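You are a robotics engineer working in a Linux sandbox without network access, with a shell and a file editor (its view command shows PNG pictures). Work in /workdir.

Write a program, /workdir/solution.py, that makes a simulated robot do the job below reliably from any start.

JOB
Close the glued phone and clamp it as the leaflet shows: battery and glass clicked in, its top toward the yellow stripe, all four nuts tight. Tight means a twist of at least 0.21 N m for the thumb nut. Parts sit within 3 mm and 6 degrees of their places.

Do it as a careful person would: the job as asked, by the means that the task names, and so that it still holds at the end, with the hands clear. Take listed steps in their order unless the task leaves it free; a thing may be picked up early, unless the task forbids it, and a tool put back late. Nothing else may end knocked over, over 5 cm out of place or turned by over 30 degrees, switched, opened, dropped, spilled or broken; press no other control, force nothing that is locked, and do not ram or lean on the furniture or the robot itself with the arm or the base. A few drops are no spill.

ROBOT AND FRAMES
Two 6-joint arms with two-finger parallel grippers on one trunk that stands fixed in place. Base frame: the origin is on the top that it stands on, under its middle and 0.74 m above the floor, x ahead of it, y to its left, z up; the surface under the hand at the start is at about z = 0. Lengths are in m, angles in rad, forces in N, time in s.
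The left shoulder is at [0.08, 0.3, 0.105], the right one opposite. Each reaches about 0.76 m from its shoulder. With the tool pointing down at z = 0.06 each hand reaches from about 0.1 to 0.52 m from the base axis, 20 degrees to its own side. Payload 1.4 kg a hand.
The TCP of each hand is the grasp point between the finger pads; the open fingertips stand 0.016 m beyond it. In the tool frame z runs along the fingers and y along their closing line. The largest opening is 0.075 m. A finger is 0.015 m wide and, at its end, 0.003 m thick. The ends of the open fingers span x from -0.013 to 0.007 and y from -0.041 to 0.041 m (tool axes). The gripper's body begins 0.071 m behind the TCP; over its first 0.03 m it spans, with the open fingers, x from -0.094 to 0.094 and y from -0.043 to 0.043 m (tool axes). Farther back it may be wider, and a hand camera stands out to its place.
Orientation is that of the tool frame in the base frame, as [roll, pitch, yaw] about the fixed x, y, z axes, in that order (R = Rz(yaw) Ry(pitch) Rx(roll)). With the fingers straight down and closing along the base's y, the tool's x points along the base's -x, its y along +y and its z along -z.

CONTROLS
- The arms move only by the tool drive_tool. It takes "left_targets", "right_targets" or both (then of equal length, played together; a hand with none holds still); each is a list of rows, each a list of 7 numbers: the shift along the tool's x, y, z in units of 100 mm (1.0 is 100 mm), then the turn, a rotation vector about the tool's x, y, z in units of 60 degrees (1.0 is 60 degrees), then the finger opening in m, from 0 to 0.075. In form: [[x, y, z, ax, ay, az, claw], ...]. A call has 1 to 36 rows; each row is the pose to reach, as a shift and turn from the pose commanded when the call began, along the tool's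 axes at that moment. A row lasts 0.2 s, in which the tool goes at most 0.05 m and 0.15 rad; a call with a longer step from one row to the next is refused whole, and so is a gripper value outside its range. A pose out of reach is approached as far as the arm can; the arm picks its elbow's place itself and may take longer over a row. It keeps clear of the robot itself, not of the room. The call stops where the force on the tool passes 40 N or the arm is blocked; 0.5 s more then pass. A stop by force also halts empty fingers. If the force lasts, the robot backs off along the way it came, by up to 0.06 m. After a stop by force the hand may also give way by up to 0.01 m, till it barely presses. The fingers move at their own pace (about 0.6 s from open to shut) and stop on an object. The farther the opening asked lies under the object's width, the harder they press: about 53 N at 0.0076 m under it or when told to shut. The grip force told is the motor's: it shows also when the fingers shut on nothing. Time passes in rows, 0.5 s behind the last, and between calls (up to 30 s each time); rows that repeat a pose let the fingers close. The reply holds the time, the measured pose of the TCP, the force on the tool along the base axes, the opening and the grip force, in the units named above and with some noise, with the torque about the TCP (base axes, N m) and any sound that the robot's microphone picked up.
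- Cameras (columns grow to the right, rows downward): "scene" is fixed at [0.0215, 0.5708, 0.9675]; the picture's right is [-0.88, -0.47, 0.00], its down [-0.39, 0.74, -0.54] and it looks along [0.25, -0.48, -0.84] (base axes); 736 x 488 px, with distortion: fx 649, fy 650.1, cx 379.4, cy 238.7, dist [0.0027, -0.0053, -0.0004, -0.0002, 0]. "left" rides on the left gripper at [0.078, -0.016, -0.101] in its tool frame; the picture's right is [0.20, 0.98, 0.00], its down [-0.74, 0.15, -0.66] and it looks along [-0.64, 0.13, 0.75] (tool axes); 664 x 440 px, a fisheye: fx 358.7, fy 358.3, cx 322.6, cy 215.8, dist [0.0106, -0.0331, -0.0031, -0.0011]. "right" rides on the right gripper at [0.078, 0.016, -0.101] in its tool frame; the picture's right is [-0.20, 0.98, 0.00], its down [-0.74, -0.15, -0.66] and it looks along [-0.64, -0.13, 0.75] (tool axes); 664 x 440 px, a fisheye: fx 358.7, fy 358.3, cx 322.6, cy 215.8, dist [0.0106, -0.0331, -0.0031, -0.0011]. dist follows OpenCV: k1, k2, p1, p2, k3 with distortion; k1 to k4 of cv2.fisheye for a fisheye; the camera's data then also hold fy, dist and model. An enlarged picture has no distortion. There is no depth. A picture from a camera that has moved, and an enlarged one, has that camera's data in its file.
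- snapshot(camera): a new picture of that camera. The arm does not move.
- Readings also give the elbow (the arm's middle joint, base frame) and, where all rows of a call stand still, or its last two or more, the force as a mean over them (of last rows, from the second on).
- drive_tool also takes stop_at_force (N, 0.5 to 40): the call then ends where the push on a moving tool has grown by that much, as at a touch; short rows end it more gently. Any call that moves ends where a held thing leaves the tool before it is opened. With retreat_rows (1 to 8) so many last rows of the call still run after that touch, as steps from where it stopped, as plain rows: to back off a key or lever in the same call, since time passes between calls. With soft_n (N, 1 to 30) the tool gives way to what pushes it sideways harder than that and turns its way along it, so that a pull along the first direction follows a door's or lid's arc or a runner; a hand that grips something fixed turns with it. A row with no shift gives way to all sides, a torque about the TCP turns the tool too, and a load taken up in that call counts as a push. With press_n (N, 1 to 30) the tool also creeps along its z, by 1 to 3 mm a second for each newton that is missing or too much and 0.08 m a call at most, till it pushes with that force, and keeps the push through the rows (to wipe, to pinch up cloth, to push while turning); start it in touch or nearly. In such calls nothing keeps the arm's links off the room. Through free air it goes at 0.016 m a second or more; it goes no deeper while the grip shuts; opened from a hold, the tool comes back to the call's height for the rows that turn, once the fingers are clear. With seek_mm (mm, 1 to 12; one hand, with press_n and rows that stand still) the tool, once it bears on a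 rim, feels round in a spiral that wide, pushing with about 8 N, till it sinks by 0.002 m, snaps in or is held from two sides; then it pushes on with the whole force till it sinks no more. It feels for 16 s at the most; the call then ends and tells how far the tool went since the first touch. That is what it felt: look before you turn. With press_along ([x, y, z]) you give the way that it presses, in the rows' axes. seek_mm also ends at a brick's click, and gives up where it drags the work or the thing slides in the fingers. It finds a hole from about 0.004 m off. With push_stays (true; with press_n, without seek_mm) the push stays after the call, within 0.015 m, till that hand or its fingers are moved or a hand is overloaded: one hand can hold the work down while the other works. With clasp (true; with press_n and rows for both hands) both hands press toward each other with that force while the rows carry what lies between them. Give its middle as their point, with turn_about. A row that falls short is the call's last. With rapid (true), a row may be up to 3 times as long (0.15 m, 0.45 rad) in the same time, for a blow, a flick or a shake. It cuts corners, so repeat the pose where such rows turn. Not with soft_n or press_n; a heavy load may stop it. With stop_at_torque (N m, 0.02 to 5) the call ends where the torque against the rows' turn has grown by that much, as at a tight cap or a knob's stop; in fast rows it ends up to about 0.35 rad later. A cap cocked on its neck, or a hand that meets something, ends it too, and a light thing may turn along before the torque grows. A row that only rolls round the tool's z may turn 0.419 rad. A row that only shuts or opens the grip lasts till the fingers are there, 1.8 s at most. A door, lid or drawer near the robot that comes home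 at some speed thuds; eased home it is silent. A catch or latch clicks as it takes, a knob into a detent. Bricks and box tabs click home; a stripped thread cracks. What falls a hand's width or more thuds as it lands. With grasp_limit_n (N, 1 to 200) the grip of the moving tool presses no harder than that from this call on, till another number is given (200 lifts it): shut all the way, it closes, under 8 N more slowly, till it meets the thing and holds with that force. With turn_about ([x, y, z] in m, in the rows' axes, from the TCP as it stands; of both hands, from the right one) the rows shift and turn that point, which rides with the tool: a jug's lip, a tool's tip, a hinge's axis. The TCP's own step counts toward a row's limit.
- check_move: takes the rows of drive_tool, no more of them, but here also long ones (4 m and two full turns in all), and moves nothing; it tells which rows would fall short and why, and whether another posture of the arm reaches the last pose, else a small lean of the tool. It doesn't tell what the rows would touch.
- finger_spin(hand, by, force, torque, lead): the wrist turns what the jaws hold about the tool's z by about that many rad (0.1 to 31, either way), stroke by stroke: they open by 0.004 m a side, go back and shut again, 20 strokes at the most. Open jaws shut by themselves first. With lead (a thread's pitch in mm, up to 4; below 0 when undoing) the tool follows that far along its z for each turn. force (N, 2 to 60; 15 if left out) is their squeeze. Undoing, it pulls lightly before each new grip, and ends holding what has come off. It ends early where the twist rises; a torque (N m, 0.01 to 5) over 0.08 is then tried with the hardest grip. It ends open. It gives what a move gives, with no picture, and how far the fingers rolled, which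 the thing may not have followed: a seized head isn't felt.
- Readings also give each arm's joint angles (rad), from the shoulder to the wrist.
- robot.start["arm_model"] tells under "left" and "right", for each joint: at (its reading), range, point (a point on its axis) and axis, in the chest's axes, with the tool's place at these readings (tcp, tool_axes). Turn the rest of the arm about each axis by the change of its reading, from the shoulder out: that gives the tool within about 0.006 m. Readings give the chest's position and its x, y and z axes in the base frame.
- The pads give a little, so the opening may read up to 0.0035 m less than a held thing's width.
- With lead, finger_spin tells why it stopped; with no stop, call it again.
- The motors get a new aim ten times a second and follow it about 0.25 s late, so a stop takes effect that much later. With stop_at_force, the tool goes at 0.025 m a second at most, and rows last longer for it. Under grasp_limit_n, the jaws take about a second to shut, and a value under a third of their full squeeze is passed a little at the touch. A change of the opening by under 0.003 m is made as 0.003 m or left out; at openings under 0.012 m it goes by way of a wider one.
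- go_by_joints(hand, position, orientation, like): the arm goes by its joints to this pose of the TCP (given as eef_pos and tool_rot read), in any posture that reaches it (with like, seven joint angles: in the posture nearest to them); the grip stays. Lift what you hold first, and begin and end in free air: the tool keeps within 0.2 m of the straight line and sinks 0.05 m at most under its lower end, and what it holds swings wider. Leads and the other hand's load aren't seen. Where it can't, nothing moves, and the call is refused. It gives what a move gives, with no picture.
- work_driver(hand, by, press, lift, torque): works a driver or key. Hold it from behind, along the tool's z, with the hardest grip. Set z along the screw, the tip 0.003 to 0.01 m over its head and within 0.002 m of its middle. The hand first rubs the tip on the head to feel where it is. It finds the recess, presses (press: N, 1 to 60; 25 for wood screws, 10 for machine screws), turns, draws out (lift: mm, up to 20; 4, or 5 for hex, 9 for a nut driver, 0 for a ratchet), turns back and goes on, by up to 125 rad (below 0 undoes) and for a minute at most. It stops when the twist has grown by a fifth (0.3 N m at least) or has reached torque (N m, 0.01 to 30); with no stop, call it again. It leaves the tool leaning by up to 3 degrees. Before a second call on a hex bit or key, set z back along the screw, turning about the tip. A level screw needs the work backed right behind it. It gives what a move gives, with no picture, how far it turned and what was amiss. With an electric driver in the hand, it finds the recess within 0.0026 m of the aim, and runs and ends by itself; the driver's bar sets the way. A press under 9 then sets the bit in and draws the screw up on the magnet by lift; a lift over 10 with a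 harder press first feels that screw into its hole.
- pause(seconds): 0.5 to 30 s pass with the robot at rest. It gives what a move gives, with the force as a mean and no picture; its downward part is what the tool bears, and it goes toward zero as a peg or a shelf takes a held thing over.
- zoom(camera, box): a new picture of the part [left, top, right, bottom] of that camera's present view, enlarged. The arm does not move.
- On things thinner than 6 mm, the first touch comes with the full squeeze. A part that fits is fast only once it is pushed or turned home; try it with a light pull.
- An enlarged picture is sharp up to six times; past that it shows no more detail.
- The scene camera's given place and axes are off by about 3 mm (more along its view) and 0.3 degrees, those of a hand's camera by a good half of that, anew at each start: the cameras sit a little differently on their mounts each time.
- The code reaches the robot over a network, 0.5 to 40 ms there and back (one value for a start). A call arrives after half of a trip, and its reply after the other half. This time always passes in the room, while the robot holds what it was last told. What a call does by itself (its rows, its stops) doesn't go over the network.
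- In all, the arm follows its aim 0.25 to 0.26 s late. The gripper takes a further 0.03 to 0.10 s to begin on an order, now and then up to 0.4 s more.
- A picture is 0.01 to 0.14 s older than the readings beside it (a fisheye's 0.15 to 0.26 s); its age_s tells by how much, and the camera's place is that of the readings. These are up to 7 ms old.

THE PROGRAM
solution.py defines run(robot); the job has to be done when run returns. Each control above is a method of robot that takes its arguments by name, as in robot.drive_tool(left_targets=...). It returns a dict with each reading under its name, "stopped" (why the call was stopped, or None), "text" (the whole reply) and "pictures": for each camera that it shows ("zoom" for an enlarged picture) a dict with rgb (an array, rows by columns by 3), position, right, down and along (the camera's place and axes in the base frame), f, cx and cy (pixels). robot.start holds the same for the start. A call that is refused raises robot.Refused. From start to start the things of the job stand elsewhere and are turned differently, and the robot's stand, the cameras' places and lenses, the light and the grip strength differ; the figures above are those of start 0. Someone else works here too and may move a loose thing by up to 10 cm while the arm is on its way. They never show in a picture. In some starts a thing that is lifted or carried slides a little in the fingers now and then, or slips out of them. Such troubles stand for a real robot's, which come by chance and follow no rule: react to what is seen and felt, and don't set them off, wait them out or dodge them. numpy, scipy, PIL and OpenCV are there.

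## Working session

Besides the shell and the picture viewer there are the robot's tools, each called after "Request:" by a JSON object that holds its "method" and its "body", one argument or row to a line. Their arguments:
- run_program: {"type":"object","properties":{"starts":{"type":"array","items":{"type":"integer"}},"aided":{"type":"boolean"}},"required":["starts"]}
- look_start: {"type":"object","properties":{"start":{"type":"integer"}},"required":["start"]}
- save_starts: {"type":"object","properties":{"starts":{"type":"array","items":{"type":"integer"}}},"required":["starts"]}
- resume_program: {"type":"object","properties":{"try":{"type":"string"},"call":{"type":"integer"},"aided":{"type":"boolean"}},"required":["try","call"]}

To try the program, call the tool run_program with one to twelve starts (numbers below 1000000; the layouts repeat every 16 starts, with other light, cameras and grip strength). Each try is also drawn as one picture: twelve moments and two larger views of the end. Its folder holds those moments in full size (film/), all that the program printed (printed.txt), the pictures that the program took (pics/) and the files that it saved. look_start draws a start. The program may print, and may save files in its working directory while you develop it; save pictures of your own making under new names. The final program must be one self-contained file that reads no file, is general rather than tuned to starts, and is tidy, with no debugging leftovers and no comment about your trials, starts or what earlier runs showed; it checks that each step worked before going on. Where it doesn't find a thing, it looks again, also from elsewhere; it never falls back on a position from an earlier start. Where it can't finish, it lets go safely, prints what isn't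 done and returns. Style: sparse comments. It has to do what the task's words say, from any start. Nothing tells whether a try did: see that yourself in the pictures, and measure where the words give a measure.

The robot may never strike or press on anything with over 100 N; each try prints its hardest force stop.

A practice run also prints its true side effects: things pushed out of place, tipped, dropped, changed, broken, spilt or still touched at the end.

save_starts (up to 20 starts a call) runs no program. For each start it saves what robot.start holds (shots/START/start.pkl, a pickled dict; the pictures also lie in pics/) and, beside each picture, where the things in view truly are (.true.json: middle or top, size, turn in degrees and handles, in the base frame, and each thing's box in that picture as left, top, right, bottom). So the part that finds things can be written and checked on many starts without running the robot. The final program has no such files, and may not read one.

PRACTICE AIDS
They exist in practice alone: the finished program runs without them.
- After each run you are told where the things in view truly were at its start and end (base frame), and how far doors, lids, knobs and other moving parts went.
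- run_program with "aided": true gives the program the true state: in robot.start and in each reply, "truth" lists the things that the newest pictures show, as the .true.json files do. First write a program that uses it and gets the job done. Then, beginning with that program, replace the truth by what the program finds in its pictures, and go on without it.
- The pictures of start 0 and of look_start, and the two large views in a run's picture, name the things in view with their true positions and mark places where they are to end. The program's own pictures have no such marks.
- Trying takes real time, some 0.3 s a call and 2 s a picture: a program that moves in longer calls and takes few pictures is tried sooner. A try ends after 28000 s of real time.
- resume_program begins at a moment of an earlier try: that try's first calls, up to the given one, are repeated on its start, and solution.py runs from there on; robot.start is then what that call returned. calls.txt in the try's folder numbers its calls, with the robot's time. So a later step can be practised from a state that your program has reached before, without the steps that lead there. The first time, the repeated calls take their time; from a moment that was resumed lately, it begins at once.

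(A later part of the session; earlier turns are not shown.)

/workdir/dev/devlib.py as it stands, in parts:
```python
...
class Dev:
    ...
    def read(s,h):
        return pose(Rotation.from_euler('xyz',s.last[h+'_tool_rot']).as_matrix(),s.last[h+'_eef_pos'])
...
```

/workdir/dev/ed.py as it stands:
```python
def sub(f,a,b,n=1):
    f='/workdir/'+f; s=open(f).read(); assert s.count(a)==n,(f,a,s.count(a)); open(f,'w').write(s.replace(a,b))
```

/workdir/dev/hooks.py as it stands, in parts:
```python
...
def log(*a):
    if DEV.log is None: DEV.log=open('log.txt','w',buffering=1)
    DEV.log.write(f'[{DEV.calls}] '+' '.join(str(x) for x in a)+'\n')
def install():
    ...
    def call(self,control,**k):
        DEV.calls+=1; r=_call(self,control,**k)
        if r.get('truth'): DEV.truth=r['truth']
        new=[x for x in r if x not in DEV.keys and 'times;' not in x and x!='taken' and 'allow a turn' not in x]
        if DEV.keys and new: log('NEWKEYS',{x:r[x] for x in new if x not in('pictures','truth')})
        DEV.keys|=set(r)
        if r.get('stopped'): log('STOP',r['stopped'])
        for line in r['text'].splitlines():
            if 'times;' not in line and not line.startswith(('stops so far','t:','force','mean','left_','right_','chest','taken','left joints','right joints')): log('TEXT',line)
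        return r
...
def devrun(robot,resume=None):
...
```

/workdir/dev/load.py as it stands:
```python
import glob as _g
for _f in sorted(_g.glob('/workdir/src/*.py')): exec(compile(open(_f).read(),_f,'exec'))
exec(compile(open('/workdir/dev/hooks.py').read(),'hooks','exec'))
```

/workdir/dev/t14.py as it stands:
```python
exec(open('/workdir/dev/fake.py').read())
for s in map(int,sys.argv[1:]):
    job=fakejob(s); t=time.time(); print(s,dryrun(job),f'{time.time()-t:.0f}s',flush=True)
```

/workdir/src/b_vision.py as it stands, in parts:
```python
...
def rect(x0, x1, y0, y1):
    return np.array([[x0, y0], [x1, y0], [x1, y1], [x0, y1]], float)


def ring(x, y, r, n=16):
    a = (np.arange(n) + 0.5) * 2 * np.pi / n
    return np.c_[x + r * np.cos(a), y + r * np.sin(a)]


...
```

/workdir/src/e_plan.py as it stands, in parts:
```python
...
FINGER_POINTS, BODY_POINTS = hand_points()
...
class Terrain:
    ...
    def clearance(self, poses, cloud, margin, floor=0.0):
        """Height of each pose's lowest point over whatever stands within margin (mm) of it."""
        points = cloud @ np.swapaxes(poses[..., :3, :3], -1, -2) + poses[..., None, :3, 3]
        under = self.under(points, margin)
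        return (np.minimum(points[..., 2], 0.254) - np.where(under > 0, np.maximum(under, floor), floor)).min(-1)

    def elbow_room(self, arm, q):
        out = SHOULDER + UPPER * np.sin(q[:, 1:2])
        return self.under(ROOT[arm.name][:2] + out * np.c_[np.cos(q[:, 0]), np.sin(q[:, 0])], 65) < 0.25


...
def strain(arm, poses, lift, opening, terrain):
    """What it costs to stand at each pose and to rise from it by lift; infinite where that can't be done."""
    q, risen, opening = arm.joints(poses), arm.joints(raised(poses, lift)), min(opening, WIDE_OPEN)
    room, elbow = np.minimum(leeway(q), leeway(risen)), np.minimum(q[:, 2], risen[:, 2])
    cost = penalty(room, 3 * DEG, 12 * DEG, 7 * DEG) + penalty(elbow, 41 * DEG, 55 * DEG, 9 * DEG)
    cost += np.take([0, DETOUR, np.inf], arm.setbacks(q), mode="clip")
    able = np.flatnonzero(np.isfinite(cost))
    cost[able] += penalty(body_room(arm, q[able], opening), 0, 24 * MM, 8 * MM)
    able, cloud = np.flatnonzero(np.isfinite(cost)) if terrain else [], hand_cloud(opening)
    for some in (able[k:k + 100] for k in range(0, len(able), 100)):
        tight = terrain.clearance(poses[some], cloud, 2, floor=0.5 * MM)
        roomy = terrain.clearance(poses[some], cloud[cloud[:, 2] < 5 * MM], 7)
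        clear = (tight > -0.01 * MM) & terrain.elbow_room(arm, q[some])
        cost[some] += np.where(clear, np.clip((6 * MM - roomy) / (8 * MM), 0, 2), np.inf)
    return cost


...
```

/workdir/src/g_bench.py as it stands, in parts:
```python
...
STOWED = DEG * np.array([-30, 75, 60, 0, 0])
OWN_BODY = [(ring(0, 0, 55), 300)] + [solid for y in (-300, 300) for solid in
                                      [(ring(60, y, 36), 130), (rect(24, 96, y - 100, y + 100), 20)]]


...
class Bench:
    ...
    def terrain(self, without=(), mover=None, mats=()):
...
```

View /workdir/pics/a.png

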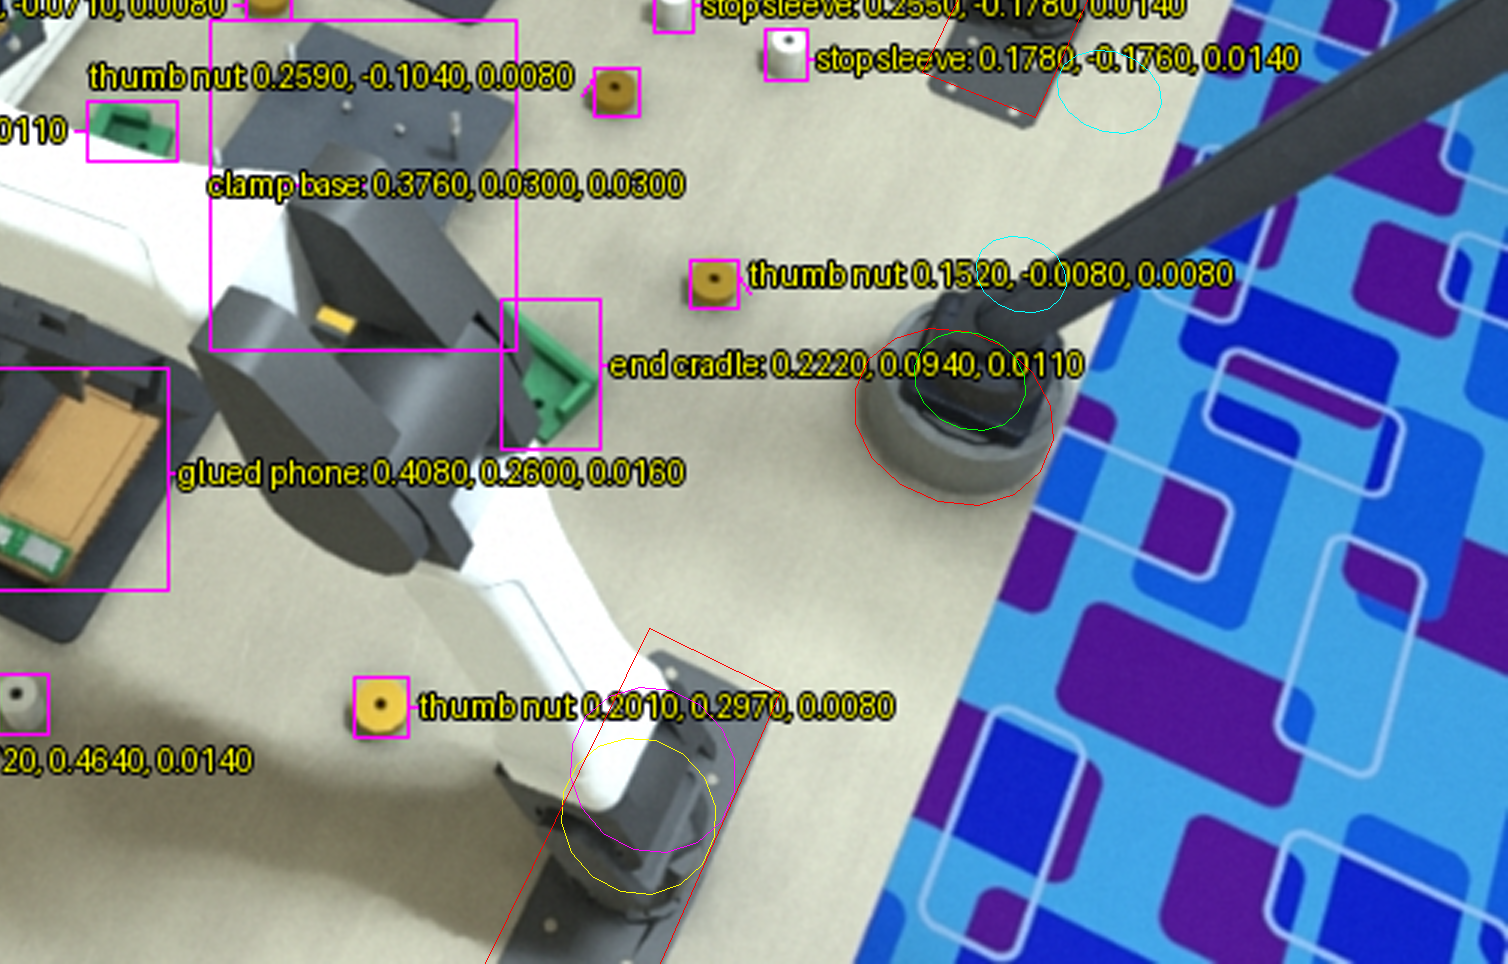

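```bash
cd /workdir; cat > /tmp/e2.py <<'E'
exec(open('/workdir/dev/ed.py').read())
sub('src/g_bench.py','''OWN_BODY = [(ring(0, 0, 55), 300)] + [solid for y in (-300, 300) for solid in
                                      [(ring(60, y, 36), 130), (rect(24, 96, y - 100, y + 100), 20)]]
''','''OWN_BODY = [(ring(0, 0, 55), 50), (rect(-38, 38, -38, 38), 100), (ring(-10, 0, 32), 300)]
OWN_BODY += [solid for y in (-300, 300) for solid in [(ring(60, y, 36), 130), (rect(24, 96, y - 100, y + 100), 20)]]
''')
sub('src/e_plan.py','''        clear = (tight > -0.01 * MM) & terrain.elbow_room(arm, q[some])
''','''        clear = (tight > -0.01 * MM) & (terrain.clearance(poses[some], BODY_POINTS, 12) > -35 * MM)
        clear &= terrain.elbow_room(arm, q[some])
''')
E
python3 /tmp/e2.py; (python3 dev/t14.py 0 1 2 3 4 5 6 7 > /tmp/o1 2>&1 &  python3 dev/t14.py 8 9 10 11 12 13 14 15 > /tmp/o2 2>&1; wait); cat /tmp/o1 /tmp/o2
```

```text
0 barl25/2.9 nutl0/0.0[225@-5] nutr0/0.0[230@0] nutl10/0.3[205@-5] nutr15/0.8[144@-35] 4s
1 >cral0/4.2 >phor5/4.4 >glal0/3.5 slel30/2.8 >barl0/4.2 nutr0/0.0[234@-5] nutr0/0.0[244@-5] nutr0/0.1[230@0] nutr0/2.3[214@-5] 6s
2 phor35/4.3 >glal0/3.5 slel30/2.8 sler-20/4.1 ?sleeve >barl0/4.6 nutr0/0.0[230@-5] nutr5/0.1[230@-5] nutl25/1.9[210@-5] >nutr-25/5.7 nutr25/1.9[115@-35] 6s
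3 cral20/1.8 barl15/2.0 nutl0/0.0[225@0] nutr5/0.1[234@0] nutl10/0.4[155@-10] nutr15/1.0[140@-29] 4s
4 >glal-10/4.0 ?sleeve >barl0/4.0 nutr0/0.0[234@-5] nutr0/0.0[249@-10] nutr5/0.1[214@-5] nutr15/0.8[180@-10] 4s
5 crar-5/4.1 ?sleeve barr5/1.7 barr25/2.9 nutr0/0.0[255@-14] nutr0/0.0[239@-10] nutr-10/1.0[249@-20] >nutl0/3.2 nutr0/0.0[220@0] 5s
6 barr-10/2.3 nutl0/0.0[234@-5] nutl0/0.0[220@0] nutr5/0.1[205@-5] nutr25/2.6[140@-29] 4s
7 >crar0/4.6 cral30/2.8 phol-10/1.6 slel-20/1.9 ?sleeve ?sleeve barl25/2.9 nutr0/0.1[230@0] nutl10/0.3[210@-5] nutl20/1.2[130@-29] >nutr-25/5.5 nutr20/1.2[124@-25] 4s
8 crar0/4.0 padr-15/2.4 nutl0/0.0[234@-5] nutr0/0.0[255@-14] nutr0/0.0[220@0] nutr0/0.0[255@-10] 5s
9 >glar-20/4.9 sler30/2.9 >barl0/4.1 nutr0/0.0[234@0] nutr0/0.0[220@-5] nutr0/0.8[230@-5] nutr5/1.8[214@-5] 5s
10 >crar25/5.5 slel-25/3.6 nutl0/0.0[230@0] nutr0/0.0[234@0] nutl5/0.1[214@-5] >nutl-5/3.7 nutr15/0.7[150@-25] 7s
11 glal35/3.8 >slel0/3.5 >barl0/3.9 >barr-15/5.2 nutr0/0.0[255@-10] nutr0/0.0[239@-10] >nutl15/3.9 nutr5/0.1[225@-5] ?nut 7s
12 phol25/1.9 glal-10/1.9 nutr0/0.0[249@-10] nutr0/0.0[230@0] nutr0/0.0[220@0] nutl5/0.2[230@-10] 4s
13 >crar-35/8.5 nutl0/0.0[234@0] nutl0/0.0[225@-5] nutr0/0.0[244@-5] nutr5/0.2[214@-5] 4s
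14 >crar0/3.2 batr25/1.9 padr25/2.0 barr20/2.2 nutl0/0.0[239@-10] nutr10/0.5[220@-5] nutl15/0.7[234@-5] nutl0/0.9[225@0] 5s
15 >crar-10/3.5 phol15/2.1 >glal0/3.6 slel35/3.8 >barl0/4.3 nutr0/0.0[234@0] nutr0/0.0[214@0] nutl15/0.7[155@-29] >nutl-30/5.9 nutr20/1.2[140@-25] 7s
```

```bash
cd /workdir; cat > solution.py <<'E'
exec(open('/workdir/dev/load.py').read())
_run=run
def run(robot):
    globals()['run']=_run; devrun(robot)
E
python3 - <<'E'
exec(open('/workdir/dev/ed.py').read())
sub('dev/hooks.py',"'right joints')): log('TEXT',line)","'right joints','every row')): log('TEXT',line)")
E
```

```text
(no output)
```

Request:
{"method": "run_program", "body": {
  "starts": [49,50,53,55,57,59,61,63,67,38,40,44],
  "aided": true
}}

```text
start 49: the program ran to its end; ended at 1783 s after 1783 calls; force stops 0; side effects: none; picture: runs/023_start49/film.png
truly, at the start (base frame, m): clamp base middle [0.39, -0.139, 0.03], turned 9.0 degrees; end cradle middle [0.183, 0.253, 0.011], turned -154.0 degrees; end cradle middle [0.175, -0.378, 0.011], turned -64.0 degrees; stop sleeve middle [0.126, -0.134, 0.014], turned 135.0 degrees; stop sleeve middle [0.315, 0.357, 0.014], turned -106.0 degrees; stop sleeve middle [0.21, -0.219, 0.014], turned 19.0 degrees; stop sleeve middle [0.223, -0.49, 0.014], turned 20.0 degrees; clamp bar middle [0.429, 0.275, 0.005], turned -119.0 degrees; clamp bar middle [0.293, -0.438, 0.005], turned 22.0 degrees; glued phone middle [0.308, 0.063, 0.016], turned -79.0 degrees; pressure pad middle [0.495, -0.511, 0.013], turned -146.0 degrees; thumb nut middle [0.195, -0.139, 0.008], turned 101.0 degrees; thumb nut middle [0.181, 0.057, 0.008], turned -110.0 degrees; thumb nut middle [0.274, -0.292, 0.008], turned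 -163.0 degrees; thumb nut middle [0.146, -0.208, 0.008], turned 109.0 degrees; slim battery pack middle [0.403, -0.354, 0.014], turned -90.0 degrees
truly, at the end (base frame, m): clamp base middle [0.39, -0.139, 0.03], turned 10.0 degrees; end cradle middle [0.441, -0.13, 0.027], turned 9.0 degrees; end cradle middle [0.34, -0.147, 0.027], turned -170.0 degrees; stop sleeve middle [0.358, -0.2, 0.03], turned -126.0 degrees; stop sleeve middle [0.34, -0.091, 0.03], turned 79.0 degrees; stop sleeve middle [0.441, -0.186, 0.03], turned 115.0 degrees; stop sleeve middle [0.423, -0.077, 0.03], turned -60.0 degrees; clamp bar middle [0.349, -0.145, 0.049], turned -170.0 degrees; clamp bar middle [0.432, -0.132, 0.049], turned 10.0 degrees; glued phone middle [0.392, -0.138, 0.028], turned 9.0 degrees; pressure pad middle [0.389, -0.139, 0.046], turned -171.0 degrees; thumb nut middle [0.358, -0.2, 0.061], turned 45.0 degrees; thumb nut middle [0.34, -0.091, 0.061], turned -141.0 degrees; thumb nut middle [0.441, -0.186, 0.061], turned -98.0 degrees; thumb nut middle [0.423, -0.077, 0.061], turned -156.0 degrees; front glass middle [0.392, -0.138, 0.032], turned 9.0 degrees

start 50: the program ran to its end; ended at 2102 s after 1757 calls; force stops 0; side effects: none; picture: runs/023_start50/film.png
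truly, at the start (base frame, m): clamp base middle [0.438, -0.102, 0.03], turned 163.0 degrees; end cradle middle [0.234, 0.033, 0.011], turned -168.0 degrees; end cradle middle [0.154, -0.151, 0.011], turned -80.0 degrees; stop sleeve middle [0.374, 0.026, 0.014], turned 99.0 degrees; stop sleeve middle [0.61, 0.271, 0.014], turned -105.0 degrees; stop sleeve middle [0.127, -0.396, 0.014], turned -4.0 degrees; stop sleeve middle [0.162, -0.056, 0.014], turned 27.0 degrees; clamp bar middle [0.48, 0.381, 0.005], turned 37.0 degrees; clamp bar middle [0.32, -0.416, 0.005], turned -90.0 degrees; glued phone middle [0.39, 0.155, 0.016], turned -89.0 degrees; pressure pad middle [0.435, -0.486, 0.013], turned 34.0 degrees; thumb nut middle [0.279, -0.192, 0.008], turned -52.0 degrees; thumb nut middle [0.264, 0.212, 0.008], turned 122.0 degrees; thumb nut middle [0.174, -0.309, 0.008], turned -55.0 degrees; thumb nut middle [0.172, -0.507, 0.008], turned 18.0 degrees; slim battery pack middle [0.378, -0.303, 0.014], turned -89.0 degrees
truly, at the end (base frame, m): clamp base middle [0.437, -0.102, 0.03], turned 163.0 degrees; end cradle middle [0.388, -0.087, 0.027], turned 163.0 degrees; end cradle middle [0.486, -0.118, 0.027], turned -17.0 degrees; stop sleeve middle [0.461, -0.167, 0.03], turned 112.0 degrees; stop sleeve middle [0.414, -0.036, 0.03], turned 160.0 degrees; stop sleeve middle [0.494, -0.062, 0.03], turned -96.0 degrees; stop sleeve middle [0.382, -0.142, 0.03], turned -53.0 degrees; clamp bar middle [0.477, -0.115, 0.049], turned 162.0 degrees; clamp bar middle [0.398, -0.09, 0.049], turned -17.0 degrees; glued phone middle [0.436, -0.102, 0.028], turned 163.0 degrees; pressure pad middle [0.438, -0.103, 0.046], turned -17.0 degrees; thumb nut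 middle [0.494, -0.062, 0.061], turned -148.0 degrees; thumb nut middle [0.413, -0.037, 0.061], turned 47.0 degrees; thumb nut middle [0.461, -0.167, 0.061], turned -24.0 degrees; thumb nut middle [0.381, -0.142, 0.061], turned 95.0 degrees; front glass middle [0.436, -0.102, 0.032], turned 163.0 degrees

start 53: the program ran to its end; ended at 1641 s after 1696 calls; force stops 0; side effects: none; picture: runs/023_start53/film.png
truly, at the start (base frame, m): clamp base middle [0.326, -0.245, 0.03], turned -94.0 degrees; end cradle middle [0.123, 0.056, 0.011], turned -177.0 degrees; end cradle middle [0.165, -0.532, 0.011], turned 106.0 degrees; stop sleeve middle [0.301, 0.152, 0.014], turned -137.0 degrees; stop sleeve middle [0.223, 0.103, 0.014], turned -65.0 degrees; stop sleeve middle [0.261, -0.641, 0.014], turned -180.0 degrees; clamp bar middle [0.104, -0.128, 0.005], turned -141.0 degrees; clamp bar middle [0.513, -0.624, 0.005], turned 73.0 degrees; glued phone middle [0.302, 0.0, 0.016], turned -92.0 degrees; pressure pad middle [0.423, -0.546, 0.023], turned -76.0 degrees; thumb nut middle [0.454, -0.217, 0.008], turned -175.0 degrees; thumb nut middle [0.311, 0.229, 0.008], turned 79.0 degrees; thumb nut middle [0.2, -0.324, 0.008], turned 42.0 degrees; thumb nut middle [0.35, -0.717, 0.008], turned -9.0 degrees; slim battery pack middle [0.342, -0.481, 0.014], turned -82.0 degrees; front glass middle [0.398, -0.003, 0.014], turned -92.0 degrees
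truly, at the end (base frame, m): clamp base middle [0.326, -0.245, 0.03], turned -94.0 degrees; end cradle middle [0.322, -0.296, 0.027], turned -94.0 degrees; end cradle middle [0.33, -0.194, 0.027], turned 86.0 degrees; stop sleeve middle [0.383, -0.208, 0.03], turned 140.0 degrees; stop sleeve middle [0.377, -0.291, 0.03], turned -115.0 degrees; stop sleeve middle [0.275, -0.199, 0.03], turned 105.0 degrees; stop sleeve middle [0.268, -0.282, 0.03], turned 150.0 degrees; clamp bar middle [0.328, -0.204, 0.049], turned 85.0 degrees; clamp bar middle [0.322, -0.286, 0.049], turned 85.0 degrees; glued phone middle [0.326, -0.246, 0.028], turned -94.0 degrees; pressure pad middle [0.325, -0.246, 0.047], turned 86.0 degrees; thumb nut middle [0.268, -0.283, 0.061], turned -160.0 degrees; thumb nut middle [0.384, -0.207, 0.061], turned 51.0 degrees; thumb nut middle [0.274, -0.199, 0.061], turned 66.0 degrees; thumb nut middle [0.378, -0.291, 0.061], turned 24.0 degrees; front glass middle [0.326, -0.246, 0.032], turned -94.0 degrees

start 55: the program ran to its end; ended at 216 s after 473 calls; force stops 0; side effects: none; picture: runs/023_start55/film.png
truly, at the start (base frame, m): clamp base middle [0.429, -0.043, 0.03], turned 19.0 degrees; end cradle middle [0.194, -0.111, 0.011], turned 108.0 degrees; end cradle middle [0.25, -0.269, 0.011], turned -14.0 degrees; stop sleeve middle [0.258, -0.006, 0.014], turned -180.0 degrees; stop sleeve middle [0.149, 0.233, 0.014], turned 139.0 degrees; stop sleeve middle [0.178, -0.426, 0.014], turned 50.0 degrees; stop sleeve middle [0.182, -0.198, 0.014], turned 171.0 degrees; clamp bar middle [0.385, 0.402, 0.005], turned -168.0 degrees; clamp bar middle [0.432, -0.55, 0.005], turned -119.0 degrees;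 glued phone middle [0.413, 0.165, 0.016], turned -90.0 degrees; pressure pad middle [0.46, -0.241, 0.023], turned -75.0 degrees; thumb nut middle [0.559, 0.319, 0.008], turned -142.0 degrees; thumb nut middle [0.274, 0.234, 0.008], turned -67.0 degrees; thumb nut middle [0.162, -0.289, 0.008], turned 127.0 degrees; thumb nut middle [0.28, -0.387, 0.008], turned -97.0 degrees; slim battery pack middle [0.38, -0.305, 0.014], turned -91.0 degrees
truly, at the end (base frame, m): clamp base middle [0.429, -0.043, 0.03], turned 19.0 degrees; end cradle middle [0.381, -0.06, 0.027], turned -161.0 degrees; end cradle middle [0.24, -0.141, 0.011], turned 61.0 degrees; stop sleeve middle [0.258, -0.006, 0.014], turned -180.0 degrees; stop sleeve middle [0.149, 0.233, 0.014], turned 139.0 degrees; stop sleeve middle [0.178, -0.426, 0.014], turned 50.0 degrees; stop sleeve middle [0.182, -0.198, 0.014], turned 171.0 degrees; clamp bar middle [0.385, 0.402, 0.005], turned -168.0 degrees; clamp bar middle [0.432, -0.55, 0.005], turned -119.0 degrees; glued phone middle [0.413, 0.165, 0.016], turned -90.0 degrees; pressure pad middle [0.46, -0.241, 0.023], turned -75.0 degrees; thumb nut middle [0.559, 0.319, 0.008], turned -142.0 degrees; thumb nut middle [0.274, 0.234, 0.008], turned -67.0 degrees; thumb nut middle [0.162, -0.289, 0.008], turned 127.0 degrees; thumb nut middle [0.28, -0.387, 0.008], turned -97.0 degrees; slim battery pack middle [0.38, -0.305, 0.014], turned -91.0 degrees

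start 57: the program ran to its end; ended at 1653 s after 1642 calls; force stops 0; side effects: none; picture: runs/023_start57/film.png
truly, at the start (base frame, m): clamp base middle [0.418, -0.183, 0.03], turned 5.0 degrees; end cradle middle [0.151, 0.064, 0.011], turned -72.0 degrees; end cradle middle [0.228, -0.306, 0.011], turned -72.0 degrees; stop sleeve middle [0.281, 0.096, 0.014], turned 56.0 degrees; stop sleeve middle [0.224, 0.241, 0.014], turned -157.0 degrees; stop sleeve middle [0.172, -0.056, 0.014], turned 25.0 degrees; stop sleeve middle [0.25, -0.229, 0.014], turned -143.0 degrees; clamp bar middle [0.443, 0.239, 0.005], turned -130.0 degrees; clamp bar middle [0.379, -0.634, 0.005], turned -91.0 degrees; glued phone middle [0.379, 0.003, 0.016], turned -76.0 degrees; pressure pad middle [0.251, -0.431, 0.013], turned -34.0 degrees; thumb nut middle [0.242, -0.133, 0.008], turned 94.0 degrees; thumb nut middle [0.1, 0.13, 0.008], turned -18.0 degrees; thumb nut middle [0.096, -0.453, 0.008], turned 165.0 degrees; thumb nut middle [0.167, -0.529, 0.008], turned 105.0 degrees; slim battery pack middle [0.385, -0.43, 0.014], turned -98.0 degrees
truly, at the end (base frame, m): clamp base middle [0.418, -0.184, 0.03], turned 5.0 degrees; end cradle middle [0.367, -0.188, 0.027], turned -175.0 degrees; end cradle middle [0.469, -0.179, 0.027], turned 5.0 degrees; stop sleeve middle [0.38, -0.242, 0.03], turned 1.0 degrees; stop sleeve middle [0.455, -0.126, 0.03], turned 116.0 degrees; stop sleeve middle [0.371, -0.133, 0.03], turned 28.0 degrees; stop sleeve middle [0.464, -0.235, 0.03], turned 112.0 degrees; clamp bar middle [0.459, -0.179, 0.049], turned -175.0 degrees; clamp bar middle [0.375, -0.186, 0.049], turned -175.0 degrees; glued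 phone middle [0.418, -0.184, 0.028], turned 5.0 degrees; pressure pad middle [0.419, -0.184, 0.047], turned 5.0 degrees; thumb nut middle [0.372, -0.132, 0.061], turned 70.0 degrees; thumb nut middle [0.455, -0.125, 0.061], turned -31.0 degrees; thumb nut middle [0.464, -0.235, 0.061], turned -75.0 degrees; thumb nut middle [0.381, -0.242, 0.061], turned 26.0 degrees; front glass middle [0.418, -0.184, 0.032], turned 5.0 degrees

start 59: the program ran to its end; ended at 1769 s after 1883 calls; force stops 0; side effects: none; picture: runs/023_start59/film.png
truly, at the start (base frame, m): clamp base middle [0.388, -0.176, 0.03], turned -56.0 degrees; end cradle middle [0.171, -0.098, 0.011], turned 112.0 degrees; end cradle middle [0.185, -0.541, 0.011], turned -90.0 degrees; stop sleeve middle [0.237, -0.034, 0.014], turned 164.0 degrees; stop sleeve middle [0.383, 0.262, 0.014], turned -64.0 degrees; stop sleeve middle [0.284, -0.498, 0.014], turned -101.0 degrees; stop sleeve middle [0.268, -0.343, 0.014], turned -89.0 degrees; clamp bar middle [0.281, 0.246, 0.005], turned 180.0 degrees; clamp bar middle [0.132, -0.413, 0.005], turned 167.0 degrees; glued phone middle [0.398, 0.043, 0.016], turned -88.0 degrees; pressure pad middle [0.49, -0.519, 0.02], turned -90.0 degrees; thumb nut middle [0.543, 0.192, 0.008], turned -56.0 degrees; thumb nut middle [0.188, -0.19, 0.008], turned -63.0 degrees; thumb nut middle [0.203, -0.36, 0.008], turned 136.0 degrees; slim battery pack middle [0.377, -0.432, 0.014], turned -84.0 degrees; front glass middle [0.494, 0.046, 0.014], turned -88.0 degrees
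truly, at the end (base frame, m): clamp base middle [0.387, -0.176, 0.03], turned -56.0 degrees; end cradle middle [0.359, -0.135, 0.027], turned 124.0 degrees; end cradle middle [0.416, -0.219, 0.027], turned -56.0 degrees; stop sleeve middle [0.409, -0.11, 0.03], turned -177.0 degrees; stop sleeve middle [0.457, -0.18, 0.03], turned -62.0 degrees; stop sleeve middle [0.365, -0.242, 0.03], turned -80.0 degrees; stop sleeve middle [0.318, -0.173, 0.03], turned -113.0 degrees; clamp bar middle [0.411, -0.211, 0.049], turned 124.0 degrees; clamp bar middle [0.363, -0.142, 0.049], turned -56.0 degrees; glued phone middle [0.388, -0.177, 0.028], turned -56.0 degrees; pressure pad middle [0.387, -0.177, 0.047], turned 125.0 degrees; thumb nut middle [0.457, -0.18, 0.061], turned -133.0 degrees; thumb nut middle [0.318, -0.173, 0.061], turned 65.0 degrees; thumb nut middle [0.366, -0.242, 0.061], turned -129.0 degrees; thumb nut middle [0.409, -0.111, 0.061], turned 101.0 degrees; front glass middle [0.388, -0.177, 0.032], turned -56.0 degrees

start 61: the program ran to its end; ended at 1665 s after 1627 calls; force stops 0; side effects: none; picture: runs/023_start61/film.png
truly, at the start (base frame, m): clamp base middle [0.328, 0.017, 0.03], turned 19.0 degrees; end cradle middle [0.165, 0.409, 0.011], turned 81.0 degrees; end cradle middle [0.149, -0.315, 0.011], turned 170.0 degrees; stop sleeve middle [0.168, -0.086, 0.014], turned -51.0 degrees; stop sleeve middle [0.491, 0.015, 0.014], turned -7.0 degrees; stop sleeve middle [0.474, -0.043, 0.014], turned 40.0 degrees; stop sleeve middle [0.116, -0.113, 0.014], turned 161.0 degrees; clamp bar middle [0.434, 0.376, 0.005], turned -97.0 degrees; clamp bar middle [0.371, -0.441, 0.005], turned 85.0 degrees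; glued phone middle [0.388, 0.25, 0.016], turned -99.0 degrees; pressure pad middle [0.474, -0.405, 0.013], turned -20.0 degrees; thumb nut middle [0.223, 0.276, 0.008], turned 0.0 degrees; thumb nut middle [0.312, 0.471, 0.008], turned 54.0 degrees; thumb nut middle [0.31, -0.341, 0.008], turned -149.0 degrees; thumb nut middle [0.233, -0.163, 0.008], turned -155.0 degrees; slim battery pack middle [0.377, -0.197, 0.014], turned -87.0 degrees
truly, at the end (base frame, m): clamp base middle [0.328, 0.018, 0.03], turned 19.0 degrees; end cradle middle [0.377, 0.034, 0.027], turned 19.0 degrees; end cradle middle [0.28, 0.002, 0.027], turned -161.0 degrees; stop sleeve middle [0.306, -0.048, 0.03], turned 58.0 degrees; stop sleeve middle [0.35, 0.084, 0.03], turned -76.0 degrees; stop sleeve middle [0.27, 0.057, 0.03], turned 85.0 degrees; clamp bar middle [0.368, 0.032, 0.049], turned -161.0 degrees; clamp bar middle [0.288, 0.004, 0.049], turned -161.0 degrees; glued phone middle [0.328, 0.019, 0.028], turned 19.0 degrees; pressure pad middle [0.329, 0.018, 0.047], turned 19.0 degrees; thumb nut middle [0.35, 0.083, 0.061], turned -63.0 degrees; thumb nut middle [0.271, 0.056, 0.061], turned 27.0 degrees; thumb nut middle [0.306, -0.048, 0.061], turned -180.0 degrees; thumb nut middle [0.386, -0.021, 0.061], turned -111.0 degrees; front glass middle [0.328, 0.019, 0.032], turned 19.0 degrees; glass board middle [0.435, 0.242, 0.006], turned -99.0 degrees

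start 63: the program ran to its end; ended at 503 s after 588 calls; force stops 0; side effects: none; picture: runs/023_start63/film.png
truly, at the start (base frame, m): clamp base middle [0.403, -0.057, 0.03], turned 126.0 degrees; end cradle middle [0.157, -0.073, 0.011], turned 156.0 degrees; end cradle middle [0.236, -0.338, 0.011], turned 110.0 degrees; stop sleeve middle [0.232, 0.143, 0.014], turned 34.0 degrees; stop sleeve middle [0.271, 0.275, 0.014], turned 48.0 degrees; stop sleeve middle [0.244, -0.021, 0.014], turned -174.0 degrees; stop sleeve middle [0.221, -0.155, 0.014], turned -110.0 degrees; clamp bar middle [0.487, 0.33, 0.005], turned 104.0 degrees; clamp bar middle [0.258, -0.52, 0.005], turned 55.0 degrees; glued phone middle [0.413, 0.165, 0.016], turned -90.0 degrees; pressure pad middle [0.438, -0.458, 0.013], turned -20.0 degrees; thumb nut middle [0.151, 0.272, 0.008], turned -46.0 degrees; thumb nut middle [0.22, 0.305, 0.008], turned -147.0 degrees; thumb nut middle [0.323, -0.403, 0.008], turned 144.0 degrees; thumb nut middle [0.265, -0.223, 0.008], turned 104.0 degrees; slim battery pack middle [0.359, -0.276, 0.014], turned -90.0 degrees
truly, at the end (base frame, m): clamp base middle [0.403, -0.057, 0.03], turned 126.0 degrees; end cradle middle [0.373, -0.017, 0.027], turned 126.0 degrees; end cradle middle [0.165, -0.4, 0.011], turned 59.0 degrees; stop sleeve middle [0.232, 0.143, 0.014], turned 34.0 degrees; stop sleeve middle [0.271, 0.275, 0.014], turned 48.0 degrees; stop sleeve middle [0.244, -0.021, 0.014], turned -174.0 degrees; stop sleeve middle [0.221, -0.155, 0.014], turned -110.0 degrees; clamp bar middle [0.487, 0.33, 0.005], turned 104.0 degrees; clamp bar middle [0.258, -0.52, 0.005], turned 55.0 degrees;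 glued phone middle [0.413, 0.165, 0.016], turned -90.0 degrees; pressure pad middle [0.438, -0.458, 0.013], turned -20.0 degrees; thumb nut middle [0.151, 0.272, 0.008], turned -46.0 degrees; thumb nut middle [0.22, 0.305, 0.008], turned -147.0 degrees; thumb nut middle [0.323, -0.403, 0.008], turned 144.0 degrees; thumb nut middle [0.265, -0.223, 0.008], turned 104.0 degrees; slim battery pack middle [0.359, -0.276, 0.014], turned -90.0 degrees

start 67: the program ran to its end; ended at 339 s after 616 calls; force stops 0; side effects: none; picture: runs/023_start67/film.png
truly, at the start (base frame, m): clamp base middle [0.409, 0.011, 0.03], turned 7.0 degrees; end cradle middle [0.203, 0.437, 0.011], turned -5.0 degrees; end cradle middle [0.253, 0.177, 0.011], turned 122.0 degrees; stop sleeve middle [0.365, 0.43, 0.014], turned 147.0 degrees; stop sleeve middle [0.456, 0.427, 0.014], turned -115.0 degrees; stop sleeve middle [0.292, -0.407, 0.014], turned 81.0 degrees; stop sleeve middle [0.226, -0.308, 0.014], turned 48.0 degrees; clamp bar middle [0.297, 0.558, 0.005], turned 155.0 degrees; clamp bar middle [0.167, -0.179, 0.005], turned -41.0 degrees; glued phone middle [0.384, 0.262, 0.016], turned -92.0 degrees; pressure pad middle [0.429, -0.412, 0.013], turned -113.0 degrees; thumb nut middle [0.264, -0.081, 0.008], turned -87.0 degrees; thumb nut middle [0.433, 0.127, 0.008], turned 129.0 degrees; thumb nut middle [0.201, 0.099, 0.008], turned 176.0 degrees; thumb nut middle [0.279, -0.331, 0.008], turned 35.0 degrees; slim battery pack middle [0.4, -0.234, 0.014], turned -81.0 degrees
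truly, at the end (base frame, m): clamp base middle [0.409, 0.011, 0.03], turned 7.0 degrees; end cradle middle [0.359, 0.005, 0.027], turned -173.0 degrees; end cradle middle [0.46, 0.016, 0.027], turned 6.0 degrees; stop sleeve middle [0.365, 0.43, 0.014], turned 147.0 degrees; stop sleeve middle [0.456, 0.427, 0.014], turned -115.0 degrees; stop sleeve middle [0.292, -0.407, 0.014], turned 81.0 degrees; stop sleeve middle [0.226, -0.308, 0.014], turned 48.0 degrees; clamp bar middle [0.297, 0.558, 0.005], turned 155.0 degrees; clamp bar middle [0.167, -0.179, 0.005], turned -41.0 degrees; glued phone middle [0.408, 0.01, 0.028], turned 7.0 degrees; pressure pad middle [0.429, -0.412, 0.013], turned -113.0 degrees; thumb nut middle [0.264, -0.081, 0.008], turned -87.0 degrees; thumb nut middle [0.433, 0.127, 0.008], turned 129.0 degrees; thumb nut middle [0.201, 0.099, 0.008], turned 176.0 degrees; thumb nut middle [0.279, -0.331, 0.008], turned 35.0 degrees; slim battery pack middle [0.41, 0.01, 0.028], turned -174.0 degrees

start 38: the program ran to its end; ended at 320 s after 584 calls; force stops 0; side effects: none; picture: runs/023_start38/film.png
truly, at the start (base frame, m): clamp base middle [0.376, 0.052, 0.03], turned -166.0 degrees; end cradle middle [0.14, -0.018, 0.011], turned -85.0 degrees; end cradle middle [0.26, -0.117, 0.011], turned -11.0 degrees; stop sleeve middle [0.159, 0.056, 0.014], turned -67.0 degrees; stop sleeve middle [0.295, 0.217, 0.014], turned 81.0 degrees; stop sleeve middle [0.181, -0.192, 0.014], turned 25.0 degrees; stop sleeve middle [0.487, -0.363, 0.014], turned 108.0 degrees; clamp bar middle [0.288, 0.458, 0.005], turned -131.0 degrees; clamp bar middle [0.356, -0.318, 0.005], turned -93.0 degrees; glued phone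 middle [0.413, 0.265, 0.016], turned -90.0 degrees; pressure pad middle [0.339, -0.319, 0.023], turned -135.0 degrees; thumb nut middle [0.439, 0.447, 0.008], turned 47.0 degrees; thumb nut middle [0.196, 0.226, 0.008], turned -89.0 degrees; thumb nut middle [0.532, -0.018, 0.008], turned -86.0 degrees; thumb nut middle [0.256, -0.246, 0.008], turned -135.0 degrees; slim battery pack middle [0.403, -0.17, 0.014], turned -93.0 degrees
truly, at the end (base frame, m): clamp base middle [0.376, 0.052, 0.03], turned -166.0 degrees; end cradle middle [0.327, 0.039, 0.027], turned -166.0 degrees; end cradle middle [0.426, 0.063, 0.027], turned 14.0 degrees; stop sleeve middle [0.159, 0.056, 0.014], turned -67.0 degrees; stop sleeve middle [0.295, 0.217, 0.014], turned 81.0 degrees; stop sleeve middle [0.181, -0.192, 0.014], turned 25.0 degrees; stop sleeve middle [0.487, -0.363, 0.014], turned 108.0 degrees; clamp bar middle [0.288, 0.458, 0.005], turned -131.0 degrees; clamp bar middle [0.356, -0.318, 0.005], turned -93.0 degrees; glued phone middle [0.376, 0.05, 0.028], turned -166.0 degrees; pressure pad middle [0.339, -0.319, 0.023], turned -135.0 degrees; thumb nut middle [0.439, 0.447, 0.008], turned 47.0 degrees; thumb nut middle [0.196, 0.226, 0.008], turned -89.0 degrees; thumb nut middle [0.532, -0.018, 0.008], turned -86.0 degrees; thumb nut middle [0.256, -0.246, 0.008], turned -135.0 degrees; slim battery pack middle [0.374, 0.05, 0.028], turned -166.0 degrees

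start 40: the program ran to its end; ended at 734 s after 1033 calls; force stops 0; side effects: none; picture: runs/023_start40/film.png
truly, at the start (base frame, m): clamp base middle [0.205, -0.069, 0.03], turned -159.0 degrees; end cradle middle [0.231, 0.159, 0.011], turned 90.0 degrees; end cradle middle [0.198, -0.332, 0.011], turned -123.0 degrees; stop sleeve middle [0.275, 0.347, 0.014], turned 179.0 degrees; stop sleeve middle [0.231, 0.091, 0.014], turned -67.0 degrees; stop sleeve middle [0.323, -0.476, 0.014], turned -124.0 degrees; stop sleeve middle [0.205, -0.202, 0.014], turned -96.0 degrees; clamp bar middle [0.411, 0.372, 0.005], turned 28.0 degrees; clamp bar middle [0.213, -0.454, 0.005], turned 56.0 degrees; glued phone middle [0.415, 0.172, 0.016], turned -90.0 degrees; pressure pad middle [0.501, -0.02, 0.013], turned -90.0 degrees; thumb nut middle [0.354, 0.024, 0.008], turned 29.0 degrees; thumb nut middle [0.368, -0.094, 0.008], turned -24.0 degrees; thumb nut middle [0.428, -0.045, 0.008], turned 172.0 degrees; thumb nut middle [0.473, -0.502, 0.008], turned 125.0 degrees; slim battery pack middle [0.379, -0.307, 0.014], turned -93.0 degrees
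truly, at the end (base frame, m): clamp base middle [0.205, -0.069, 0.03], turned -159.0 degrees; end cradle middle [0.253, -0.051, 0.027], turned 21.0 degrees; end cradle middle [0.157, -0.087, 0.027], turned -159.0 degrees; stop sleeve middle [0.225, -0.004, 0.03], turned 81.0 degrees; stop sleeve middle [0.185, -0.135, 0.03], turned -92.0 degrees; stop sleeve middle [0.147, -0.033, 0.03], turned -44.0 degrees; stop sleeve middle [0.263, -0.106, 0.03], turned -75.0 degrees; clamp bar middle [0.245, -0.054, 0.049], turned -159.0 degrees; clamp bar middle [0.166, -0.083, 0.049], turned -159.0 degrees; glued phone middle [0.204, -0.069, 0.028], turned -159.0 degrees; pressure pad middle [0.205, -0.068, 0.047], turned -159.0 degrees; thumb nut middle [0.225, -0.003, 0.067], turned -160.0 degrees; thumb nut middle [0.368, -0.094, 0.008], turned -24.0 degrees; thumb nut middle [0.428, -0.045, 0.008], turned 172.0 degrees; thumb nut middle [0.473, -0.502, 0.008], turned 125.0 degrees; front glass middle [0.204, -0.069, 0.032], turned -159.0 degrees

start 44: the program ran to its end; ended at 1588 s after 1726 calls; force stops 0; side effects: none; picture: runs/023_start44/film.png
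truly, at the start (base frame, m): clamp base middle [0.317, -0.124, 0.03], turned 0.0 degrees; end cradle middle [0.47, -0.097, 0.011], turned -34.0 degrees; end cradle middle [0.477, -0.212, 0.011], turned -9.0 degrees; stop sleeve middle [0.263, -0.008, 0.014], turned -9.0 degrees; stop sleeve middle [0.182, 0.067, 0.014], turned -131.0 degrees; stop sleeve middle [0.177, -0.233, 0.014], turned 94.0 degrees; stop sleeve middle [0.226, -0.584, 0.014], turned 100.0 degrees; clamp bar middle [0.252, 0.115, 0.005], turned 174.0 degrees; clamp bar middle [0.341, -0.584, 0.005], turned 96.0 degrees; glued phone middle [0.363, 0.091, 0.016], turned -89.0 degrees; pressure pad middle [0.376, -0.484, 0.019], turned -82.0 degrees; thumb nut middle [0.081, -0.137, 0.008], turned 121.0 degrees; thumb nut middle [0.179, 0.218, 0.008], turned -131.0 degrees; thumb nut middle [0.319, -0.685, 0.008], turned 83.0 degrees; thumb nut middle [0.092, -0.513, 0.008], turned 44.0 degrees; slim battery pack middle [0.263, -0.354, 0.014], turned -102.0 degrees
truly, at the end (base frame, m): clamp base middle [0.317, -0.124, 0.03], turned 0.0 degrees; end cradle middle [0.368, -0.124, 0.027], turned 0.0 degrees; end cradle middle [0.266, -0.124, 0.027], turned 180.0 degrees; stop sleeve middle [0.359, -0.069, 0.03], turned -89.0 degrees; stop sleeve middle [0.274, -0.179, 0.03], turned -131.0 degrees; stop sleeve middle [0.358, -0.179, 0.03], turned 111.0 degrees; stop sleeve middle [0.275, -0.069, 0.03], turned 102.0 degrees; clamp bar middle [0.275, -0.125, 0.049], turned 179.0 degrees; clamp bar middle [0.359, -0.124, 0.049], turned 180.0 degrees; glued phone middle [0.317, -0.123, 0.028], turned 0.0 degrees; pressure pad middle [0.317, -0.124, 0.047], turned 0.0 degrees; thumb nut middle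 [0.275, -0.179, 0.061], turned 29.0 degrees; thumb nut middle [0.359, -0.069, 0.061], turned 128.0 degrees; thumb nut middle [0.275, -0.069, 0.061], turned 24.0 degrees; thumb nut middle [0.359, -0.179, 0.061], turned -10.0 degrees; front glass middle [0.317, -0.123, 0.032], turned 0.0 degrees
```

```bash
cd /workdir; cat dev/rep.sh; ls runs | tail -15; wc -l src/*.py; bash dev/rep.sh 023 6 220
```

```text
for d in /workdir/runs/$1_*; do echo "== $(basename $d) $(grep END $d/log.txt | tail -1)"; grep -E "TROUBLE|STOP|CRASH|FORGET|The phone|Stopped|Error|heard: [^s]" $d/log.txt | sed 's/TROUBLE Trouble/T/; s/; the commanded pose is now the measured one//; s/STOP stopped in row/STOP/' | awk '{k=$0; sub(/^\[[0-9]*\]/,"",k); if (c[k]++<2) print}' | cut -c1-${3:-130} | head -${2:-10}; done
022_start4
022_start5
023_start38
023_start40
023_start44
023_start49
023_start50
023_start53
023_start55
023_start57
023_start59
023_start61
023_start63
023_start67
tmp
   162 src/a_geom.py
   319 src/b_vision.py
   214 src/c_parts.py
   323 src/d_arm.py
   164 src/e_plan.py
    56 src/f_find.py
   181 src/g_bench.py
   227 src/gg_survey.py
   273 src/h_job.py
   260 src/i_fasten.py
  2179 total
== 023_start38 [584] END t 320.3 real 794 cpu 46
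[104] FORGET nut@[ 263. -246.   -0.]/1/0
[283] T no clear way in carry park
[297] T no clear way in carry park
[430] TROUBLE Stuck no clear way in persist complete
[430] Stopped: no clear way. Not done: glass, pad, sleeve, sleeve, sleeve, sleeve, bar, bar, nut, nut, nut, nut
[584] TROUBLE Stuck no clear way in persist retire
== 023_start40 [1033] END t 734.5 real 1878 cpu 98
[313] T no clear way in carry travel
[402] T no clear way in carry travel
[774] T no clear way in carry park
[787] T no clear way in carry park
[879] TROUBLE Stuck no clear way in persist complete
[879] Stopped: no clear way. Not done: nut, nut, nut, nut
== 023_start44 [1726] END t 1588.0 real 3917 cpu 138
[119] T no clear way in carry travel
[131] T no clear way in carry travel
[287] T there is a new part nearby in take g
[1722] The phone is closed and clamped.
== 023_start49 [1783] END t 1783.5 real 4085 cpu 143
[232] T no clear way in carry travel
[789] FORGET nut@[172.  59.   0.]/11/0
[789] T the nut isn't where it was in sight take
[799] T there is a new part nearby in take g
[864] T no clear way in carry travel
[1779] The phone is closed and clamped.
== 023_start50 [1757] END t 2101.5 real 5114 cpu 156
[903] FORGET nut@[ 287. -189.    0.]/24/0
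[903] FORGET nut@[ 287. -189.    0.]/24/0
[903] T the nut isn't where it was in sight take
[1649] T the nut doesn't go down in tighten g
[1755] The phone is closed and clamped.
== 023_start53 [1696] END t 1640.9 real 3857 cpu 154
[304] T no clear way in carry travel
[318] T no clear way in carry travel
[420] STOP 5 (right hand): the held thing left the tool
[420] T stopped in row 5 (right hand): the held thing left the tool in follow carry
[421] FORGET pad@[ 457. -501.   82.]/-78/10
[1692] The phone is closed and clamped.
== 023_start55 [473] END t 216.3 real 550 cpu 36
[142] T no clear way in carry travel
[180] T no clear way in carry park
[194] T no clear way in carry park
[319] TROUBLE Stuck no clear way in persist complete
[319] Stopped: no clear way. Not done: cradle, phone, battery, glass, pad, sleeve, sleeve, sleeve, sleeve, bar, bar, nut, nut, nut, nut
[473] TROUBLE Stuck no clear way in persist retire
== 023_start57 [1642] END t 1653.1 real 3861 cpu 153
[162] FORGET sleeve@[ 253. -232.    0.]/-1/0
[313] T no clear way in carry travel
[548] FORGET nut@[  93. -455.   -0.]/14/0
[716] T there is a new part nearby in take g
[770] T no clear way in carry travel
[1638] The phone is closed and clamped.
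== 023_start59 [1883] END t 1768.8 real 4262 cpu 168
[128] FORGET cradle@[174. -97.   1.]/113/0
[129] FORGET cradle@[174. -97.   1.]/113/0
[129] T the cradle isn't where it was in sight take
[261] T no clear way in carry travel
[638] STOP 7 (right hand): the held thing left the tool
[638] T stopped in row 7 (right hand): the held thing left the tool in follow carry
== 023_start61 [1627] END t 1664.8 real 4058 cpu 139
[823] T no clear way in carry travel
[836] T no clear way in carry travel
[1625] The phone is closed and clamped.
== 023_start63 [588] END t 503.4 real 1016 cpu 55
[129] FORGET cradle@[ 252. -335.    0.]/111/0
[129] FORGET cradle@[ 252. -335.    0.]/111/0
[129] T the cradle isn't where it was in sight take
[161] T no clear way in carry travel
[197] T no clear way in carry travel
[546] T there is a new part nearby in take g
== 023_start67 [616] END t 339.4 real 886 cpu 53
[315] T no clear way in carry park
[329] T no clear way in carry park
[462] TROUBLE Stuck no clear way in persist complete
[462] Stopped: no clear way. Not done: glass, pad, sleeve, sleeve, sleeve, sleeve, bar, bar, nut, nut, nut, nut
[616] TROUBLE Stuck no clear way in persist retire
```

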